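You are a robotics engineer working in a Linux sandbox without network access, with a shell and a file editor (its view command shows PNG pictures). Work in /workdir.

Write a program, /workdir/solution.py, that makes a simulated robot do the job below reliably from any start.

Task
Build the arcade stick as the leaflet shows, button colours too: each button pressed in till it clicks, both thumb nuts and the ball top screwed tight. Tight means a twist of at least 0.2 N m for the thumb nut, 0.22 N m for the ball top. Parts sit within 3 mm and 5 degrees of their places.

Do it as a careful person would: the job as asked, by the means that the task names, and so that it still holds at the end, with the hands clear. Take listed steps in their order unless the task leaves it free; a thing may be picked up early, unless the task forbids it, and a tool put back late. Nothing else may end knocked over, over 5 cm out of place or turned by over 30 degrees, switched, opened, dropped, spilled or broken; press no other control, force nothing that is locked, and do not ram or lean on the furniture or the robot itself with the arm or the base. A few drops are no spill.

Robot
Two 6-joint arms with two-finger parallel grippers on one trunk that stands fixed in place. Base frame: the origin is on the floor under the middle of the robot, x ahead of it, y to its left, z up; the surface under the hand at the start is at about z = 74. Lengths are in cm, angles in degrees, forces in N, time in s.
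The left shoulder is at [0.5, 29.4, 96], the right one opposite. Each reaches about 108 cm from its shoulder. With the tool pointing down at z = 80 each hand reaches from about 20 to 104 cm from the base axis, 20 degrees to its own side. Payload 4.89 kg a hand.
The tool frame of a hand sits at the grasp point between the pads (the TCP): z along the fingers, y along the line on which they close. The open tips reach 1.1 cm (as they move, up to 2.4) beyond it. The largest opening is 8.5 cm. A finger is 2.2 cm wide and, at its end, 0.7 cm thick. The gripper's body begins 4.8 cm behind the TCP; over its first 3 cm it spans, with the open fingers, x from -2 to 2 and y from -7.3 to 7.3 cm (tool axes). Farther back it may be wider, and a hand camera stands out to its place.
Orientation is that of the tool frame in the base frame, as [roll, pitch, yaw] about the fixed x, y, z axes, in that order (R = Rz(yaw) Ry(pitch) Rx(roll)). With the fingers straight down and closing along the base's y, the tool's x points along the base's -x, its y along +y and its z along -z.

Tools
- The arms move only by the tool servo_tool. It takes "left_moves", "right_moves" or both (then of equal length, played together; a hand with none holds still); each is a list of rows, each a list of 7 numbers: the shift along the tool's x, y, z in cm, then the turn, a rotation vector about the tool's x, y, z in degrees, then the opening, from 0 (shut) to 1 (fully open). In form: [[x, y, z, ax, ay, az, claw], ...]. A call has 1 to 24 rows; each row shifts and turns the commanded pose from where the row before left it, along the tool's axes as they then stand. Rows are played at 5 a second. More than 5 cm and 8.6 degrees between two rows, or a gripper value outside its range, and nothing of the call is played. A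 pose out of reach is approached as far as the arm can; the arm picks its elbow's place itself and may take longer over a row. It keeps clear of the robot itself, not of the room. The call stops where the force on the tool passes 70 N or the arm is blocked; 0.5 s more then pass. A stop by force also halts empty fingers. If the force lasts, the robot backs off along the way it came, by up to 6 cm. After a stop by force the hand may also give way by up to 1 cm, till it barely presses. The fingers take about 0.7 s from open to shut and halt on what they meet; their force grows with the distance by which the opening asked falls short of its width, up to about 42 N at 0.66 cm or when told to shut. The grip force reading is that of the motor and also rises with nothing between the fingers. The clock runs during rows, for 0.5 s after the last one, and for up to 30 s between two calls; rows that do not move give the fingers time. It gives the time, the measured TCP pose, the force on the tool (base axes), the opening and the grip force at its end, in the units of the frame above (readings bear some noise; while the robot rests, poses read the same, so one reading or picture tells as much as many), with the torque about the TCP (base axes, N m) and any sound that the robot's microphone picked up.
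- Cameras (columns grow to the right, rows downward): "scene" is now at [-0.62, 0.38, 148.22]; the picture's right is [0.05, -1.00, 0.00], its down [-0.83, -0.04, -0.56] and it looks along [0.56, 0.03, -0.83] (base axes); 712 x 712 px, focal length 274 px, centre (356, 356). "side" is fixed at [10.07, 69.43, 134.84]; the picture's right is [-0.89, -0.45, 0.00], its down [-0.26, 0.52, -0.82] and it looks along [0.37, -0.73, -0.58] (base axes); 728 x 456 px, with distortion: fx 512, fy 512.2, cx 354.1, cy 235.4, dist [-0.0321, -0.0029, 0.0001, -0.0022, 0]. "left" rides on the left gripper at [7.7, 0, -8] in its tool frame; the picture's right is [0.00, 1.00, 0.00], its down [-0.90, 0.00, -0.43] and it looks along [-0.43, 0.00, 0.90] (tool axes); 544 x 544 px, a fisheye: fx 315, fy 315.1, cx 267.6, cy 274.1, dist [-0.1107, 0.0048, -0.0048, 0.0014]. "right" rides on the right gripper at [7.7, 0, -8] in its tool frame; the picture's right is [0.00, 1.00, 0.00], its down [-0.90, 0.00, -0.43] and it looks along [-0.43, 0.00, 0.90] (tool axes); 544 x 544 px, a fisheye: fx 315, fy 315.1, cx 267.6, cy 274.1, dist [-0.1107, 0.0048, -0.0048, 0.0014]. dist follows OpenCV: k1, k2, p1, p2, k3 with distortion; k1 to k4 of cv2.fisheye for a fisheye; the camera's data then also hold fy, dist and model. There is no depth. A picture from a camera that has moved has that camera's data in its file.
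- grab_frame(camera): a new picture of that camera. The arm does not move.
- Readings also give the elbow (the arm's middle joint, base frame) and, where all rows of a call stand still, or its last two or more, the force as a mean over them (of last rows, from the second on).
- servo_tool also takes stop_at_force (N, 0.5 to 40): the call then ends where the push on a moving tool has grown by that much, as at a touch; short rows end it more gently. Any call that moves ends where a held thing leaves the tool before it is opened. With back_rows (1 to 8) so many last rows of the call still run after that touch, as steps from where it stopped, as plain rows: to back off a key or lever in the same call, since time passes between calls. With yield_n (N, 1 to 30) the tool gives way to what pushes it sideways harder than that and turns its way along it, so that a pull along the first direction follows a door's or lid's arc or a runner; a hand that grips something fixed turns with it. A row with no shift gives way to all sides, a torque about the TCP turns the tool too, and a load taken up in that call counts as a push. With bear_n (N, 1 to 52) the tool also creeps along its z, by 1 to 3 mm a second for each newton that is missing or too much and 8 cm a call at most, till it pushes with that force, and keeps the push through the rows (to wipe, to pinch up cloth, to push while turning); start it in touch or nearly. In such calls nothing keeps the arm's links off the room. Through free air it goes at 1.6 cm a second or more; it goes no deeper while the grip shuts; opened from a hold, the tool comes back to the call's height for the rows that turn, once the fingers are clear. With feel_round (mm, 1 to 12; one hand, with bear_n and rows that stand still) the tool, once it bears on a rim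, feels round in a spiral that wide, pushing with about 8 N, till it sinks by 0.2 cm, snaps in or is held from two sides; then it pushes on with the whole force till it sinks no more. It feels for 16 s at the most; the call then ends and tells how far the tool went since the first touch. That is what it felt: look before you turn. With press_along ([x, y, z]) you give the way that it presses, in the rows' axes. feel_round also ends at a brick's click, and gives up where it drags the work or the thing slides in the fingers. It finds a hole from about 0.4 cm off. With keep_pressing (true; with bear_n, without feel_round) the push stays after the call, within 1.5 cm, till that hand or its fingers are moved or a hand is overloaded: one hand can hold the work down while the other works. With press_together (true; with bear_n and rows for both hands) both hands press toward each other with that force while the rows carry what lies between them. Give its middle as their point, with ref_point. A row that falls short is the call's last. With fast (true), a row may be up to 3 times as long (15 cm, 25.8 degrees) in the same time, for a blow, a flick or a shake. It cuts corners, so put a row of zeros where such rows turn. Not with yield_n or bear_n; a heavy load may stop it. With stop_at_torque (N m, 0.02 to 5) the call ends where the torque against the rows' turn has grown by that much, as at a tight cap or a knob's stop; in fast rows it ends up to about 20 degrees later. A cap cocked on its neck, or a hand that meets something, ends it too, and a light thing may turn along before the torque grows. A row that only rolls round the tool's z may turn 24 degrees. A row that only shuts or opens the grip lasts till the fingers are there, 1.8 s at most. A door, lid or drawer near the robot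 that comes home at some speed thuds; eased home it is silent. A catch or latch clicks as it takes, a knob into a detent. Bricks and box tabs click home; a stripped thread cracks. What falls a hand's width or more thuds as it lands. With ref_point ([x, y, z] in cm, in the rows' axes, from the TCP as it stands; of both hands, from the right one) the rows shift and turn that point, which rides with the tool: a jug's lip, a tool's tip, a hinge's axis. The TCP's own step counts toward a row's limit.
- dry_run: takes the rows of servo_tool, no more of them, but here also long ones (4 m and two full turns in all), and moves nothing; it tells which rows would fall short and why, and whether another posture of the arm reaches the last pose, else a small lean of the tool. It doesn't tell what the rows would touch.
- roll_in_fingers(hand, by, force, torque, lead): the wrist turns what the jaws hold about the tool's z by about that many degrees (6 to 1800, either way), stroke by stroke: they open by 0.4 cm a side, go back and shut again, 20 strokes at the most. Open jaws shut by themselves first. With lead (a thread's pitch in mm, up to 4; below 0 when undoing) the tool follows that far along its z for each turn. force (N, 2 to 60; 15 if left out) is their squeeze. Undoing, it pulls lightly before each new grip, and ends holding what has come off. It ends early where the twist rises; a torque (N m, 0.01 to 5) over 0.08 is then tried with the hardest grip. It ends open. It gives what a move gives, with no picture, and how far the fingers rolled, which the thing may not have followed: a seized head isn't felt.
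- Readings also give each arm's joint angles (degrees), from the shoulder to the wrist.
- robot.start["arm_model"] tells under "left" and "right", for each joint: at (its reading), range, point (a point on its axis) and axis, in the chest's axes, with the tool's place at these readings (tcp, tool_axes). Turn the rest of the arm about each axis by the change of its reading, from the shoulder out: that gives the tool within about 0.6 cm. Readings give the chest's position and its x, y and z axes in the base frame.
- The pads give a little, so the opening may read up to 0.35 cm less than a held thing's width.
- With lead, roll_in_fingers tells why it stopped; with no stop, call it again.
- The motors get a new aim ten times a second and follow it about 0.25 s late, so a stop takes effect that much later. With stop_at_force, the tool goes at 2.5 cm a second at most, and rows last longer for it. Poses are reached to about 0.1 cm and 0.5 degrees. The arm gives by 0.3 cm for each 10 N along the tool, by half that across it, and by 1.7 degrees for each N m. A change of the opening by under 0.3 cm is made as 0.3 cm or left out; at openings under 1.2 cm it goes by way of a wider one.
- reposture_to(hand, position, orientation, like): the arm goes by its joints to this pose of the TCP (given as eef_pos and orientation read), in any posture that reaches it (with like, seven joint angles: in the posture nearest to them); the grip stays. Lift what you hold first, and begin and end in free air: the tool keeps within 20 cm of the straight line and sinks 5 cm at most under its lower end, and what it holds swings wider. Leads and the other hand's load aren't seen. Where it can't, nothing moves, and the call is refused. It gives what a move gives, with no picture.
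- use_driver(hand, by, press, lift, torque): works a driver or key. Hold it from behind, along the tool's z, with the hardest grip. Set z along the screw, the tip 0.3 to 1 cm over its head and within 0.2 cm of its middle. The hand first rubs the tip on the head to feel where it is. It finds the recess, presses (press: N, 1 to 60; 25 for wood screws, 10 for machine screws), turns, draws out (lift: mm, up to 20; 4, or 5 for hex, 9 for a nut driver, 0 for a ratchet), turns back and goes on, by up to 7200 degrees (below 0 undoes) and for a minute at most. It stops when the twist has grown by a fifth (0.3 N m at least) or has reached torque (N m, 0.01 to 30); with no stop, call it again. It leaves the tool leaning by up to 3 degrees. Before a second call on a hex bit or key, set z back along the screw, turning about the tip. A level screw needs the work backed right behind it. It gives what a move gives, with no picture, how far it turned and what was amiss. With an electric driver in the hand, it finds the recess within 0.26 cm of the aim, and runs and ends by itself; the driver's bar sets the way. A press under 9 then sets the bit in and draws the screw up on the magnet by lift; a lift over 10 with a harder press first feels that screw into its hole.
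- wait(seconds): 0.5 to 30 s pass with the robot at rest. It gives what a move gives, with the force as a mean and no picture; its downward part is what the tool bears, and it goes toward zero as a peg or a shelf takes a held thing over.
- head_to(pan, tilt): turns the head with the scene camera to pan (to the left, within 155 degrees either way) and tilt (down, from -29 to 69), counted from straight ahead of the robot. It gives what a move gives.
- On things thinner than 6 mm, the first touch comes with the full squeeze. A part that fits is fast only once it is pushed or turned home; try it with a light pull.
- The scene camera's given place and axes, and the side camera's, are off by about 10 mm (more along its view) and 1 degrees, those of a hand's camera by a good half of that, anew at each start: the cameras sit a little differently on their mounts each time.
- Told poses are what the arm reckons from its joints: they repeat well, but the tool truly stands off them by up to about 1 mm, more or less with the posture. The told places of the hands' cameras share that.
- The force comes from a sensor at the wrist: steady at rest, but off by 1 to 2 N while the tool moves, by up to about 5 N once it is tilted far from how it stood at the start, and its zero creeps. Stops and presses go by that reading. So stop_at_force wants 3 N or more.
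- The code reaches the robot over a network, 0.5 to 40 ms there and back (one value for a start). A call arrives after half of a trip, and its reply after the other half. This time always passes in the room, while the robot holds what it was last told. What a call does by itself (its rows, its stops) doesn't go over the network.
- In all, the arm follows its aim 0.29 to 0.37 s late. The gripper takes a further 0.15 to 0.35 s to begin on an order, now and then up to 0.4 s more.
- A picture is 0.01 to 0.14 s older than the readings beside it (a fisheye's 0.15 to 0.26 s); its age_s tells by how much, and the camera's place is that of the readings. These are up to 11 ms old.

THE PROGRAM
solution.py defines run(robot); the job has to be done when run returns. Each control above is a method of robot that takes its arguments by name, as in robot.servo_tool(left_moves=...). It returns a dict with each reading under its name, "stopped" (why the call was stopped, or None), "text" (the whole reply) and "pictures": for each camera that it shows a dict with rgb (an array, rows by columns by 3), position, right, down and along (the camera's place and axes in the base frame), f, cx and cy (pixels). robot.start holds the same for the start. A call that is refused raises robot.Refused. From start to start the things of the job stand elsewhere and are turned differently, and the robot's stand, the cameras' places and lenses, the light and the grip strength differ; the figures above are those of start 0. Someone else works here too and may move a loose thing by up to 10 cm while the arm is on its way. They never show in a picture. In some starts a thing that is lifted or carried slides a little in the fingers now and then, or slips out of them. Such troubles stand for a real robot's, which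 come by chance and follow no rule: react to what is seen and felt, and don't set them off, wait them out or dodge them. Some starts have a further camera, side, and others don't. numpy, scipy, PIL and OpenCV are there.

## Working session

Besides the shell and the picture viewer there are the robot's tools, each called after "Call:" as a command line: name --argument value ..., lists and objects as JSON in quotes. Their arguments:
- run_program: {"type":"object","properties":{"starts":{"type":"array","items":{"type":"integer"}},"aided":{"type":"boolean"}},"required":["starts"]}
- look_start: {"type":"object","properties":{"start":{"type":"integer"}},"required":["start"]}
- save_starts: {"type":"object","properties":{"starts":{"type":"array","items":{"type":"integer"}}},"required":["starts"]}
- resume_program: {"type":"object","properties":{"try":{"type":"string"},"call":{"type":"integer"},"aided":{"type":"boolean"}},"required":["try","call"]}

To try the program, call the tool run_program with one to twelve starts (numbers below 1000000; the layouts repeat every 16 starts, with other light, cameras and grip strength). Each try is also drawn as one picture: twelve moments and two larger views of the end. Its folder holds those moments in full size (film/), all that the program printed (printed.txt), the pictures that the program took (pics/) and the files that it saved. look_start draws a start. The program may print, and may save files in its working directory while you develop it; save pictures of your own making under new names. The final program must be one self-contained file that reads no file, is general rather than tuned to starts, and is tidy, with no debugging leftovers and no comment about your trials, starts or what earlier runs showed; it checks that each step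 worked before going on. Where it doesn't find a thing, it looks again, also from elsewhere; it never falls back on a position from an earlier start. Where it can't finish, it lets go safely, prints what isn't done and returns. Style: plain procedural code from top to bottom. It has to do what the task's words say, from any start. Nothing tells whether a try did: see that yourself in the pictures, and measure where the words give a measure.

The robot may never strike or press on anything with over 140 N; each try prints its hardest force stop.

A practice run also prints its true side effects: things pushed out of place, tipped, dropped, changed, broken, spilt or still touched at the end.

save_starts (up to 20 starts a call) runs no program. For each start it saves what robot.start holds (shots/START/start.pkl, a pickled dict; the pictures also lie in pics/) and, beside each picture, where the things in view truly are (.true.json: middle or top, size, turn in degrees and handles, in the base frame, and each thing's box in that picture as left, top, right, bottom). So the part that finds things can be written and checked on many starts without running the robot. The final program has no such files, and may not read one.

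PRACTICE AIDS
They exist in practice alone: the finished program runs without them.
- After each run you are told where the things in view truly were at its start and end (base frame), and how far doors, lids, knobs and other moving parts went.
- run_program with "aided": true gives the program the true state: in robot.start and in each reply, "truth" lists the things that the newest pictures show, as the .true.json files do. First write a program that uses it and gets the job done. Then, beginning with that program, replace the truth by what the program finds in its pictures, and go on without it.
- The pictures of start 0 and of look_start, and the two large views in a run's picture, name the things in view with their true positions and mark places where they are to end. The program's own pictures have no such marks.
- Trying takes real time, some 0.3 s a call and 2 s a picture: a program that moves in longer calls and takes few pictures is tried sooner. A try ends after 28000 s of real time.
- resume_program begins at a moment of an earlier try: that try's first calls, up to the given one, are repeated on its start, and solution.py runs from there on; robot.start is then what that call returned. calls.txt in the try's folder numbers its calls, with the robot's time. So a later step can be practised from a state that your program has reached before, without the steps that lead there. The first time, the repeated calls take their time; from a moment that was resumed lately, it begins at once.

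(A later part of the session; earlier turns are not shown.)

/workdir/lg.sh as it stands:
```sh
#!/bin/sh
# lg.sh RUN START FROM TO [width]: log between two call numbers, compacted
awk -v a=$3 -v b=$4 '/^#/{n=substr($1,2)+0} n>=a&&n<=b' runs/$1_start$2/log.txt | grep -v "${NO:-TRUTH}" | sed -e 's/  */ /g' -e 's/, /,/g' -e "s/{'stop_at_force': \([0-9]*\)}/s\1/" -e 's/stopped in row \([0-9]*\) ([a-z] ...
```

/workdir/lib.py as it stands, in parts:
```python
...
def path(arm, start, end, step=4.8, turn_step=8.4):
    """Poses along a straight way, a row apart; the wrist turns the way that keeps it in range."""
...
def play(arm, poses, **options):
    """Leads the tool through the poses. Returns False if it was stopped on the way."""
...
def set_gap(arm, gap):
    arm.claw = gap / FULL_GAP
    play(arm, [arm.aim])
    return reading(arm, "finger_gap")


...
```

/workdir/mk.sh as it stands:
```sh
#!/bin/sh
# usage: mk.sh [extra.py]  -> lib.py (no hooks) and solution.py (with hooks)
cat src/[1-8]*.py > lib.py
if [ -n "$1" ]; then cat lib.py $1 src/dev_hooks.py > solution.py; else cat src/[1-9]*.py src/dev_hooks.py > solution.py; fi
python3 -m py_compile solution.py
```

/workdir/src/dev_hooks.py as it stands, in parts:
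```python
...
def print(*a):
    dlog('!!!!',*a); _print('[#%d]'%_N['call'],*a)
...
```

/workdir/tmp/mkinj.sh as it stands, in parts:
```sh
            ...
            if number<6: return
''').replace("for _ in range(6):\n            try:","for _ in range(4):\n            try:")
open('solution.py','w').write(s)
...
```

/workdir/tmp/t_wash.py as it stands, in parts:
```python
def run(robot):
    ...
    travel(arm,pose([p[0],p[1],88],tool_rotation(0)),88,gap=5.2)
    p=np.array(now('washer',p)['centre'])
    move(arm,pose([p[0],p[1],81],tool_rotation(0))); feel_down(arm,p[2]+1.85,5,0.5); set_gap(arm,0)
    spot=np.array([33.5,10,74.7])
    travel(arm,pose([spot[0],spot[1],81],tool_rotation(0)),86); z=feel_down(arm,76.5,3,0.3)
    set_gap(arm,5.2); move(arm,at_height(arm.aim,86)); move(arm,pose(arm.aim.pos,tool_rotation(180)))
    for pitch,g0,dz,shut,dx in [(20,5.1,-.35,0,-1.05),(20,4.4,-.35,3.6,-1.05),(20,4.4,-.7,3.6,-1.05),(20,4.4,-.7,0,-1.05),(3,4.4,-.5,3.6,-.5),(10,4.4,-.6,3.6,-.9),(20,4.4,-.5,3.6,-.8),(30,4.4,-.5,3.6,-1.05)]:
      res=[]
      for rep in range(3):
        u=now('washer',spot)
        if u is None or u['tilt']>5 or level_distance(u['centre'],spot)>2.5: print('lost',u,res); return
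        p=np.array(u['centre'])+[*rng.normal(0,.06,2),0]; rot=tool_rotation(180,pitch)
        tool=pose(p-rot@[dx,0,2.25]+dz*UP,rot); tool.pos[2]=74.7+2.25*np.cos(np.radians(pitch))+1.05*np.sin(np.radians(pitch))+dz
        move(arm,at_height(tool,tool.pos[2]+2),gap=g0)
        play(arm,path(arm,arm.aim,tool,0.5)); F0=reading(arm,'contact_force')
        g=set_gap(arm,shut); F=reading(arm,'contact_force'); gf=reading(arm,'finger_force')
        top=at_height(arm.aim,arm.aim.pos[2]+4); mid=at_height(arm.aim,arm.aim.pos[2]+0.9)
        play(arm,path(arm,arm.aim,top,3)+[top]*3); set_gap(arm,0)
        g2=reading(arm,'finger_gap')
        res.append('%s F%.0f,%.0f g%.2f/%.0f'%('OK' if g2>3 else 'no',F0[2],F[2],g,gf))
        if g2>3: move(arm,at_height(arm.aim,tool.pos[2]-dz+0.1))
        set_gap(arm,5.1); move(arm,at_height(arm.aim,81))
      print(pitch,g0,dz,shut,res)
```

```bash
cd /workdir; NO=XX ./lg.sh 035 163 10 210 200 | grep -v "dry\|move\|pic" | sed -e 's/TRUTH.*dust washer \(\[[^;]*\).*/T \1/' -e 's/ R / /' | awk '/^ T/{printf " %s", $0; next} /!!!!/{print "\n" substr($0,1,24); next} {g=$0; sub(/.* g /,"",g); sub(/stopped.*/,"LEFT",g); printf " | g %s", g}' | sed -e 's/y-\?[0-9]* //g' -e 's/| g 5\.[0-9]* [0-9.]* /\n/g' -e 's/| g 4\.[34][0-9]* [0-9.]* //g' | cut -c1-170 | head -60
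```

```text
 
 | g 3.63 21.2   T [33.6,10.2,74.8] t2 | g 0.0 17.9 LEFT  T [33.7,10.4,74.7] t0 | g 0.0 17.8  
 
 | g 3.72 21.8   T [33.7,10.5,74.7] t0 | g 0.0 14.7 LEFT  T [33.7,10.5,74.7] t0 | g 0.0 14.4  
 
 | g 3.63 21.0   T [33.8,10.6,74.7] t0 | g 2.19 1.5 LEFT  T [33.8,10.3,74.7] t0 | g 0.0 17.4  

!!!! 20 5.1 -0.35 0 ['no
  | g 3.63 0.0   T [33.8,10.4,74.7] t0 | g 3.63 0.1  | g 0.0 16.6  
  | g 3.63 4.2   T [33.8,10.3,74.7] t0 | g 3.63 2.6   T [33.9,10.3,78.3] t0 | g 3.63 19.4   T [33.8,10.3,74.8] t0 
  T [33.9,10.3,74.7] t0  | g 3.63 4.5  | g 3.63 3.5   T [33.9,10.3,78.3] t0 | g 3.63 20.2   T [33.9,10.3,74.8] t0 

!!!! 20 4.4 -0.35 3.6 ['
  | g 3.84 7.1  | g 3.6 1.6   T [33.9,10.3,78.0] t0 | g 3.6 19.3   T [34.0,10.3,78.0] t0  T [33.9,10.3,74.8] t0 
 | g 4.53 2.2  | g 3.87 7.9  | g 3.6 2.1 LEFT  T [34.0,10.3,77.9] t0 | g 0.0 18.0   T [34.3,9.4,74.7] t0 
 | g 4.56 3.7  | g 3.81 4.4   T [34.3,9.5,74.7] t0 | g 3.57 0.1 LEFT  T [34.3,9.5,74.7] t0 | g 0.0 17.8  

!!!! 20 4.4 -0.7 3.6 ['O
 | g 4.56 1.8  | g 3.69 21.6   T [34.3,9.7,74.7] t0 | g 0.0 2.3 LEFT  T [34.3,10.0,74.7] t0 | g 0.0 17.6  
 | g 4.53 2.9  | g 3.63 21.5   T [34.3,10.3,74.7] t0 | g 0.75 1.5 LEFT  T [34.3,10.5,74.7] t0 | g 0.0 17.6  
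 | g 4.53 4.1  | g 3.63 21.1   T [34.3,10.7,74.7] t0 | g 1.44 1.6 LEFT  T [34.6,11.0,74.7] t0 | g 0.0 17.5  

!!!! 20 4.4 -0.7 0 ['no 
  | g 3.63 4.1  | g 3.45 0.1  | g 0.0 17.9  
  | g 3.6 3.3   T [34.6,11.0,74.7] t1 | g 3.45 0.0  | g 0.0 17.9  
  | g 3.75 5.5  | g 3.48 0.0 LEFT  T [34.6,11.0,74.7] t0 | g 0.0 17.3  

!!!! 3 4.4 -0.5 3.6 ['no
 | g 3.72 6.1   T [34.6,11.1,74.7] t0 | g 3.63 1.8  | g 3.6 0.8   T [34.6,11.0,78.1] t0 | g 3.6 19.6   T [34.6,11.0,74.8] t0 
  | g 3.6 16.5   T [34.7,11.2,74.7] t0 | g 3.6 0.1 LEFT | g 0.0 17.2  
  | g 3.75 4.7   T [34.7,11.3,74.7] t0 | g 3.6 1.8   T [34.7,11.3,78.1] t0 | g 3.6 19.1   T [34.7,11.2,74.7] t0 

!!!! 10 4.4 -0.6 3.6 ['O
  | g 3.69 1.8  | g 3.6 0.1  | g 0.0 17.9  
  | g 3.87 5.1   T [34.7,11.3,74.7] t0 | g 3.6 1.1 LEFT  T [34.7,11.3,78.1] t0 | g 3.6 19.1   T [34.8,11.3,78.1] t0  T [34.8,11.3,74.8] t0 
  T [34.8,11.3,74.7] t0  | g 3.6 2.3 LEFT  T [34.8,11.5,74.7] t0 | g 3.6 2.5   T [34.8,11.5,78.7] t0 | g 3.6 19.4   T [34.8,11.5,74.8] t0 

!!!! 20 4.4 -0.5 3.6 ['n
  | g 3.6 0.1 LEFT  T [34.8,11.6,74.7] t0 | g 3.6 0.1  | g 0.0 17.0  
  | g 3.63 1.1   T [34.8,11.7,74.7] t0 | g 3.6 0.5   T [34.8,11.7,78.2] t0 | g 3.6 19.3   T [34.8,11.6,74.8] t0 
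  | g 3.69 0.1   T [34.8,11.9,74.7] t0 | g 3.69 0.0   T [34.8,11.8,74.7] t0 | g 0.0 17.9  

!!!! 30 4.4 -0.5 3.6 ['n

!!!! cpu 2 s,real 478 s
```

```bash
cd /workdir && python3 - <<'E'
s=open('tmp/t_wash.py').read()
import re
s=re.sub(r"for pitch,g0,dz,shut,dx in \[.*\]:","for pitch,g0,dz,shut,dx in [(20,4.4,-.3,3.5,-1.05),(20,4.4,-.3,3.35,-1.05),(20,4.4,-.3,3.2,-1.05),(20,4.4,-.2,3.45,-.9),(12,4.4,-.3,3.45,-1.0),(20,4.4,-.2,0,-1.05)]:",s)
s=s.replace("range(3)","range(4)").replace("play(arm,path(arm,arm.aim,top,3)+[top]*3); set_gap(arm,0)","play(arm,path(arm,arm.aim,mid,.3)+path(arm,mid,top,3)+[top]); set_gap(arm,0)").replace(">2.5: print('lost'",">3.5: print('lost'")
open('tmp/t_wash.py','w').write(s)
E
./mk.sh tmp/t_wash.py && echo ok
```

```text
ok
```

Call:
run_program --starts '[163,147]' --aided true

```text
start 163: the program ran to its end; ended at 320 s after 223 calls; force stops 0; side effects: none; picture: runs/036_start163/film.png
truly, at the start (base frame, cm): encoder board middle [30.0, 3.5, 75.2], turned -90.0 degrees; lever unit middle [25.9, 14.8, 78.6], turned -172.0 degrees; top panel middle [41.5, 30.5, 76.6], turned 0.0 degrees; shaft sleeve middle [23.7, 1.8, 76.2], turned 135.0 degrees; dust washer middle [34.2, -26.5, 75.7], turned -90.0 degrees; thumb nut middle [29.7, -7.7, 75.3], turned -89.0 degrees; thumb nut middle [34.9, 1.9, 75.3], turned 10.0 degrees; ball top middle [24.6, -13.4, 76.3], turned -144.0 degrees; blue arcade button middle [40.1, -20.1, 76.0], turned -9.0 degrees; blue arcade button middle [28.3, -29.6, 76.0], turned 6.0 degrees; red arcade button middle [52.8, -13.5, 76.0], turned -90.0 degrees; red arcade button middle [24.5, -4.2, 76.0], turned -89.0 degrees; yellow arcade button middle [60.0, -26.7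, 75.4], turned 12.0 degrees; yellow arcade button middle [40.4, -13.5, 76.0], turned -90.0 degrees; green arcade button middle [46.9, -23.0, 76.0], turned -130.0 degrees; green arcade button middle [52.8, -20.0, 76.0], turned -90.0 degrees
truly, at the end (base frame, cm): encoder board middle [30.0, 3.5, 75.2], turned -90.0 degrees; lever unit middle [25.9, 14.8, 78.6], turned -172.0 degrees; top panel middle [41.5, 30.5, 76.6], turned 0.0 degrees; shaft sleeve middle [23.7, 1.8, 76.2], turned 135.0 degrees; dust washer middle [34.7, 11.5, 74.7], turned -73.0 degrees; thumb nut middle [29.7, -7.7, 75.3], turned -89.0 degrees; thumb nut middle [34.9, 1.9, 75.3], turned 10.0 degrees; ball top middle [24.6, -13.4, 76.3], turned -144.0 degrees; blue arcade button middle [40.1, -20.1, 76.0], turned -9.0 degrees; blue arcade button middle [28.3, -29.6, 76.0], turned 6.0 degrees; red arcade button middle [52.8, -13.5, 76.0], turned -90.0 degrees; red arcade button middle [24.5, -4.2, 76.0], turned -89.0 degrees; yellow arcade button middle [60.0, -26.7, 75.4], turned 12.0 degrees; yellow arcade button middle [40.4, -13.5, 76.0], turned -90.0 degrees; green arcade button middle [46.9, -23.0, 76.0], turned -130.0 degrees; green arcade button middle [52.8, -20.0, 76.0], turned -90.0 degrees
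[#45] 20 4.4 -0.3 3.5 ['no F6,9 g3.81/5', 'OK F3,6 g3.60/3', 'OK F3,6 g3.63/5', 'OK F4,7 g3.60/3']
[#80] 20 4.4 -0.3 3.35 ['OK F4,7 g3.60/4', 'OK F6,7 g3.60/4', 'OK F5,7 g3.60/4', 'no F5,8 g3.60/4']
[#115] 20 4.4 -0.3 3.2 ['OK F6,8 g3.60/20', 'no F6,10 g3.60/20', 'OK F3,8 g3.60/20', 'OK F5,8 g3.60/19']
[#151] 20 4.4 -0.2 3.45 ['OK F3,6 g3.60/3', 'OK F4,5 g3.60/3', 'OK F1,5 g3.60/3', 'OK F1,6 g3.60/20']
[#187] 12 4.4 -0.3 3.45 ['OK F5,8 g3.60/4', 'OK F4,8 g3.60/4', 'OK F7,7 g3.60/3', 'OK F4,9 g3.60/4']
[#223] 20 4.4 -0.2 0 ['OK F3,6 g3.63/21', 'OK F4,4 g3.60/21', 'OK F3,5 g3.60/20', 'OK F2,4 g3.60/21']
[#223] cpu 2 s, real 638 s

start 147: the program ran to its end; ended at 24 s after 11 calls; force stops 0; side effects: none; picture: runs/036_start147/film.png
truly, at the start (base frame, cm): encoder board middle [30.0, 3.5, 75.2], turned -90.0 degrees; lever unit middle [25.9, 14.8, 78.6], turned -172.0 degrees; top panel middle [41.5, 30.5, 76.6], turned 0.0 degrees; shaft sleeve middle [23.7, 1.8, 76.2], turned 135.0 degrees; dust washer middle [34.2, -26.5, 75.7], turned -90.0 degrees; thumb nut middle [29.7, -7.7, 75.3], turned -89.0 degrees; thumb nut middle [34.9, 1.9, 75.3], turned 10.0 degrees; ball top middle [24.6, -13.4, 76.3], turned -144.0 degrees; blue arcade button middle [40.1, -20.1, 76.0], turned -9.0 degrees; blue arcade button middle [28.3, -29.6, 76.0], turned 6.0 degrees; red arcade button middle [52.8, -13.5, 76.0], turned -90.0 degrees; red arcade button middle [24.5, -4.2, 76.0], turned -89.0 degrees; yellow arcade button middle [60.0, -26.7, 75.4], turned 12.0 degrees; yellow arcade button middle [40.4, -13.5, 76.0], turned -90.0 degrees; green arcade button middle [46.9, -23.0, 76.0], turned -130.0 degrees; green arcade button middle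 [52.8, -20.0, 76.0], turned -90.0 degrees
truly, at the end (base frame, cm): encoder board middle [30.0, 3.5, 75.2], turned -90.0 degrees; lever unit middle [25.9, 14.8, 78.6], turned -172.0 degrees; top panel middle [41.5, 30.5, 76.6], turned 0.0 degrees; shaft sleeve middle [23.7, 1.8, 76.2], turned 135.0 degrees; dust washer middle [34.2, -26.5, 75.7], turned -90.0 degrees; thumb nut middle [29.7, -7.7, 75.3], turned -89.0 degrees; thumb nut middle [34.9, 1.9, 75.3], turned 10.0 degrees; ball top middle [24.6, -13.4, 76.3], turned -144.0 degrees; blue arcade button middle [40.1, -20.1, 76.0], turned -9.0 degrees; blue arcade button middle [33.9, -30.6, 76.0], turned 8.0 degrees; red arcade button middle [52.8, -13.5, 76.0], turned -90.0 degrees; red arcade button middle [24.5, -4.2, 76.0], turned -89.0 degrees; yellow arcade button middle [60.0, -26.7, 75.4], turned 12.0 degrees; yellow arcade button middle [40.4, -13.5, 76.0], turned -90.0 degrees; green arcade button middle [46.9, -23.0, 76.0], turned -130.0 degrees; green arcade button middle [52.8, -20.0, 76.0], turned -90.0 degrees
[#11] lost {'name': 'dust washer', 'centre': [34.2, -26.5, 75.7], 'size': [3.8, 3.6, 0.2], 'yaw': -90.0, 'tilt': 0, 'foot_top_z': [75.6, 75.8]} []
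[#11] cpu 1 s, real 43 s
```

```bash
cd /workdir && for s in 168 170 176 163; do echo "== $s"; grep -v dry runs/032_start$s/log.txt | sed -n '/STEP mount_ball/,$p' | grep -E "recognise|find_hole|!!!!|ball top \[.*y.* t|choose_grip" | sed -e 's/  */ /g' -e 's/, /,/g' -e 's/TRUTH.*ball top \(\[[^;]*\).*/T \1/' -e 's/= recognise.*: /R /' -e 's/rv\[[^]]*\]//' -e 's/ [0-9.]*s$//' -e 's/= find_hole <settle/H/' -e 's/= choose_grip <\([a-z_]*\).*/G \1/' -e 's/sup.*//' | awk '/^ T/{t=$0; next} /^ R/{print t; t=""} {print}' | grep -v "^$" | tr '\n' '|' | cut -c1-1500; echo; done
```

```text
== 168
 R red ball top [24.69,-12.26,76.15]  |#1877 3085/4892 R move<travel<find_hole [24.25,-8.41,84.55] [179.9,22.2,95.4] F [0.6,-1.5,-0.4] Tz -0.08 g 8.52 0.1 stops so far: 2,the hardest at 70 N|#1878 3086/4892 R move<travel<find_hole [24.25,-8.41,84.51] [-180.0,22.2,95.4] F [0.3,-1.2,-0.5] Tz -0.07 g 8.52 0.1 stops so far: 2,the hardest at 70 N|#1879 pic 430 find_hole<settle<find_round|#1881 3090/4896 R move<travel<find_hole [20.83,-11.97,84.54] [179.8,21.7,175.3] F [0.1,1.3,-0.8] Tz -0.12 g 8.52 0.0 stops so far: 2,the hardest at 70 N|#1882 pic 431 find_hole<settle<find_round|#1885 3096/4901 R move<travel<find_hole [27.37,-13.62,86.57] [175.3,16.1,-44.3] F [-0.5,0.6,-1.7] Tz 0.02 g 8.52 0.1 stops so far: 2,the hardest at 70 N|#1886 3098/4902 R move<travel<find_hole [28.25,-13.84,84.56] [-180.0,22.1,-24.5] F [-0.6,0.0,-0.8] Tz 0.01 g 8.52 0.0 stops so far: 2,the hardest at 70 N|#1887 pic 432 find_hole<settle<find_round| H None| G fetch_round|!!!! DROP ball top 17 20 [45.2 17.2 87.9]|!!!! ball top: the ball top slipped out of the fingers| T [44.3,14.1,81.4] y-126 t152| R None| R red button [30.26,10.21,75.93]  | R red ball top [44.26,14.21,81.29]  | H [-0.15654195 0.40004304 0.90302834]| G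 stand_up| T [30.0,18.3,76.3] y172 t82| R red ball top [29.96,18.37,76.24]  |#1941 3174/4991 R move<travel<find_hole [26.26,17.26,84.54] [179.8,21.9,-163.5] F [-0.2,0.8,-1.6] Tz -0.08 g 8.52 0.0 stops so far: 2,the hardest at 70 N|#1942 pic 441 find_hole<settle<find_round|#1944 3178/4995 R move<

== 170
 R red ball top [28.0,-14.95,76.45]  |#1063 1569/2354 R move<travel<find_hole [28.11,-11.01,84.89] [-179.8,22.2,88.5] F [1.1,0.2,-1.2] Tz -0.1 g 8.51 0.0 |#1064 pic 157 find_hole<settle<find_round|#1066 1573/2359 R move<travel<find_hole [24.13,-14.22,84.88] [180.0,21.9,168.2] F [0.2,1.0,0.3] Tz -0.09 g 8.51 0.1 |#1067 pic 158 find_hole<settle<find_round|#1070 1578/2365 R move<travel<find_hole [30.44,-16.57,86.58] [175.2,16.0,-51.4] F [0.4,1.2,-0.4] Tz 0.04 g 8.51 0.0 |#1071 1580/2366 R move<travel<find_hole [31.37,-16.94,84.77] [-179.8,22.0,-31.1] F [-0.5,0.1,-0.6] Tz -0.01 g 8.51 0.0 |#1072 pic 159 find_hole<settle<find_round| H None| G fetch_round|!!!! DROP ball top 6 20 [ 30.7 -10. 88.1]|!!!! ball top: the ball top slipped out of the fingers| T [29.4,-3.9,76.3] y113 t152| R None| R red ball top [29.38,-3.85,76.22]  | H [0.27885504 0.29458748 0.91403396]| G stand_up| T [28.7,2.2,76.3] y-178 t82| R red ball top [28.6,2.31,76.36]  |#1106 1636/2437 R move<travel<find_hole [27.45,5.99,84.6] [-179.9,22.3,107.4] F [-0.2,0.3,-0.3] Tz -0.06 g 8.51 0.1 |#1107 pic 166 find_hole<settle<find_round| H [ 0.04100244 0.99580958 -0.08174398]| G stand_up| T [30.2,17.4,76.3] y-122 t99| R red ball top [30.2,17.44,76.26]  | H [-0.88043942 0.44065352 0.17507398]| G stand_up| T [28.4,8.1,76.3] y173 t99| R red ball top [28.38,8.22,76.27]  |#1149 1692/2505 R move<travel<find_hole [26.9,11.81,84.55] [180.0,22.1,111.8] F [0.2,-0.1,-0.7] Tz -0.04 g 8.51 0.1 |#1150 1693/2506 R move<travel<find_hole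 [26

== 176
 R red ball top [35.32,-17.76,76.27]  |#2428 3355/5061 R move<travel<find_hole [36.08,-13.93,84.58] [179.9,22.2,79.4] F [0.7,-0.8,0.9] Tz -0.08 g 8.52 0.1 |#2429 pic 668 find_hole<settle<find_round|#2431 3360/5065 R move<travel<find_hole [31.67,-16.4,84.62] [180.0,22.2,159.1] F [0.9,-1.1,1.6] Tz 0.06 g 8.52 0.1 |#2432 pic 669 find_hole<settle<find_round|#2434 3364/5070 R move<travel<find_hole [33.36,-21.12,84.64] [179.9,22.0,-121.1] F [0.9,-2.1,1.6] Tz 0.13 g 8.52 0.1 |#2435 pic 670 find_hole<settle<find_round|#2437 3368/5074 R move<travel<find_hole [38.21,-20.27,84.6] [-179.9,21.8,-40.8] F [0.4,-2.0,0.1] Tz -0.05 g 8.52 0.1 |#2438 pic 671 find_hole<settle<find_round| H None| G fetch_round|!!!! DROP ball top 4 20 [ 35.4 -17.8 88.1]|!!!! ball top: the ball top slipped out of the fingers| T [35.4,-16.2,76.3] y-49 t50| R None| R red ball top [35.38,-16.19,76.3]  |#2457 3398/5106 R move<travel<find_hole [35.9,-12.32,84.56] [180.0,21.9,81.4] F [0.1,-1.0,1.1] Tz -0.05 g 8.49 0.1 |#2458 pic 676 find_hole<settle<find_round|#2460 3403/5110 R move<travel<find_hole [31.77,-14.93,84.66] [-179.8,22.0,161.6] F [1.1,-1.6,0.8] Tz 0.08 g 8.49 0.1 |#2461 pic 677 find_hole<settle<find_round|#2463 3407/5114 R move<travel<find_hole [33.46,-19.58,84.57] [-180.0,22.2,-118.6] F [0.6,-1.2,1.0] Tz 0.1 g 8.49 0.0 |#2464 pic 678 find_hole<settle<find_round|#2466 3412/5119 R move<travel<find_hole [38.4,-18.62,84.6] [179.8,22.0,-38.5] F [-0.1,-1.6,0.0] Tz -0.07 g 8.49 0.0 |#2467 pic 679 find_hole<settle<f

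== 163
 R red ball top [24.62,-13.42,76.15]  |#767 1416/2233 R move<travel<find_hole [24.36,-9.59,84.62] [-179.8,21.7,94.1] F [0.2,-0.2,0.8] Tz -0.01 g 8.49 0.1 |#768 pic 121 find_hole<settle<find_round|#770 1420/2239 R move<travel<find_hole [20.68,-12.97,84.57] [-179.9,22.0,173.8] F [-0.3,-1.1,0.8] Tz 0.05 g 8.49 0.1 |#771 pic 122 find_hole<settle<find_round|#774 1426/2249 R move<travel<find_hole [27.29,-14.93,86.68] [175.0,16.0,-45.8] F [-0.7,0.2,-0.6] Tz 0.02 g 8.49 0.2 |#775 1428/2251 R move<travel<find_hole [28.18,-15.19,84.63] [179.8,21.8,-26.0] F [-0.8,1.0,-0.8] Tz 0.07 g 8.49 0.0 |#776 pic 123 find_hole<settle<find_round| H None| G fetch_round|!!!! DROP ball top 14 19 [42. 8.1 88. ]|!!!! ball top: the ball top slipped out of the fingers| T [47.0,24.4,76.3] y118 t122| R None| R red button [43.56,2.9,79.31]  | R red ball top [46.99,24.29,76.3]  | H [-0.56981452 -0.61713348 0.54263955]| G stand_up|!!!! ball top: a finger met something beside the ball top| R red ball top [47.02,24.3,76.31]  | H [-0.55962673 -0.6278766 0.54091487]| G stand_up| T [28.7,-5.5,76.3] y64 t122| R red ball top [28.66,-5.62,76.26]  | H [-0.80480055 -0.22063372 0.55101437]| G stand_up|!!!! ball top: the ball top slipped out of the fingers| T [26.3,16.8,76.3] y-106 t180| R None| R red ball top [26.36,16.73,76.39]  | H [-0.00170309 0.00324694 0.99999328]| G stand_up|!!!! ball top: the ball top slipped out of the fingers|!!!! Not done: ball top|!!!! The arcade stick is built.|!!!! cpu 112 s,real 2440|
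```

```bash
cd /workdir && grep -v "pic \|look_closely\|find_hole<" runs/032_start170/log.txt | awk '/^#/{n=substr($1,2)+0} n>=1107&&n<=1137' | sed -e 's/  */ /g' -e 's/, /,/g' -e 's/TRUTH.*ball top \(\[[^;]*\).*/T \1/' -e 's/ F \[.*//' | grep -v "TRUTH" | cut -c1-190 | head -32
```

```text
#1109 1641/2442 R move<travel<grasp [28.67,2.29,85.64] [-179.9,0.1,-149.8]
#1110 1644/2445 R feel_down<grasp<stand_up {'stop_at_force': 5} [28.63,2.32,77.92] [-179.9,0.0,-149.9]
#1111 1646/2447 R set_gap<grasp<stand_up [28.63,2.32,77.92] [-179.9,0.0,-149.9]
 T [28.7,2.2,76.3] y-179 t83
#1112 dry reaches<work_spot<stand_up right hand would fall short: row 5 (row 5: the arm would meet the other arm; short by 0.6 cm and 0.0 degrees; no clear posture rea
#1113 dry reaches<work_spot<stand_up right hand would fall short: row 5 (row 5: the arm would meet the other arm; short by 5.9 cm and 0.0 degrees; no clear posture rea
#1114 dry reaches<work_spot<stand_up right hand would fall short: row 5 (row 5: the arm would meet the other arm; short by 6.3 cm and 0.0 degrees; no clear posture rea
#1115 dry reaches<work_spot<stand_up right hand would fall short: row 5 (row 5: the arm would meet the other arm; short by 3.4 cm and 0.0 degrees; no clear posture rea
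#1116 dry reaches<work_spot<stand_up right hand would fall short: row 5 (row 5: the arm would meet the other arm; short by 1.9 cm and 0.0 degrees; no clear posture rea
#1117 dry reaches<work_spot<stand_up right hand would fall short: row 4,5 (row 4: the arm would meet the other arm; short by 1.0 cm and 32.0 degrees; no clear posture
#1118 dry reaches<work_spot<stand_up right hand would fall short: row 4,5 (row 4: the arm would meet the other arm; short by 1.5 cm and 48.0 degrees; no clear posture
#1119 dry reaches<work_spot<stand_up right hand would fall short: row 5 (row 5: the arm would meet the other arm; short by 4.6 cm and 0.0 degrees; no clear posture rea
#1120 dry reaches<work_spot<stand_up right hand would fall short: row 5 (row 5: the arm would meet the other arm; short by 5.7 cm and 0.0 degrees; no clear posture rea
#1121 dry reaches<work_spot<stand_up right hand would fall short: row 4,5 (row 4: the arm would meet the other arm; short by 0.9 cm and 29.0 degrees; no clear posture
#1122 dry reaches<work_spot<stand_up right hand would fall short: row 4,5 (row 4: joint 3 at its end (1 is at the shoulder); short by 0.4 cm and 8.0 degrees; no clear
#1123 dry reaches<work_spot<stand_up right hand would fall short: row 5 (row 5: joint 3 at its end (1 is at the shoulder); short by 9.3 cm and 2.0 degrees; another pos
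 = work_spot <stand_up (array([30.06934058,18.15356441,74.58710307]),np.float64(89.64581019750563)) 0.6s
#1125 1651/2456 R move<travel<carry [30.02,18.13,79.46] [179.7,-0.2,-90.2]
 T [30.1,18.1,77.9] y-119 t83
#1126 1653/2458 R feel_down<put_down<stand_up {'stop_at_force': 3} [30.02,18.18,77.92] [179.7,-0.2,-90.2]
 T [30.1,18.1,76.3] y-119 t83
#1127 1655/2460 R set_gap<release<put_down [30.02,18.18,77.92] [179.7,-0.2,-90.2]
 T [30.3,17.4,76.3] y-122 t100
#1128 1656/2463 R move<release<put_down [30.02,18.16,86.59] [179.8,0.0,-90.2]
 T [30.2,17.4,76.3] y-122 t99
 = recognise <find_round want red near [30.3 17.6]: red ball top [30.2,17.44,76.26] rv[0.0,-0.0,0.0] sup 1.00 n86 tilt 0 1.3s
 = find_hole <settle [-0.88043942 0.44065352 0.17507398] 0.3s
 = choose_grip <stand_up [30.2,17.44,77.9] rv[41.4,175.2,0.0] gap 4.9 room 3.37 cost 1.0 0.3s
#1135 1664/2474 R move<travel<grasp [30.16,17.39,85.57] [179.9,0.0,153.3]
#1136 1668/2477 R feel_down<grasp<stand_up {'stop_at_force': 5} [30.17,17.44,77.86] [179.9,0.0,153.3]
#1137 1670/2478 R set_gap<grasp<stand_up [30.17,17.44,77.85] [179.9,0.0,153.3]
 T [30.3,17.4,76.3] y-122 t99
```

```bash
cd /workdir && ls runs/029_start154/film | tail -3 && python3 -c "
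import cv2,glob,numpy as np
a=cv2.imread(sorted(glob.glob('runs/029_start154/pics/000_scene.png'))[0]); b=cv2.imread(sorted(glob.glob('runs/029_start154/film/*.png'))[-1]); print(a.shape,b.shape)
b=cv2.resize(b,None,fx=560/b.shape[0],fy=560/b.shape[0]); a=cv2.resize(a,(560,560))
cv2.imwrite('tmp/a.png',np.hstack([a,b]))"
```

```text
09_1135s.png
10_1329s.png
11_1589s.png
(712, 712, 3) (400, 640, 3)
```

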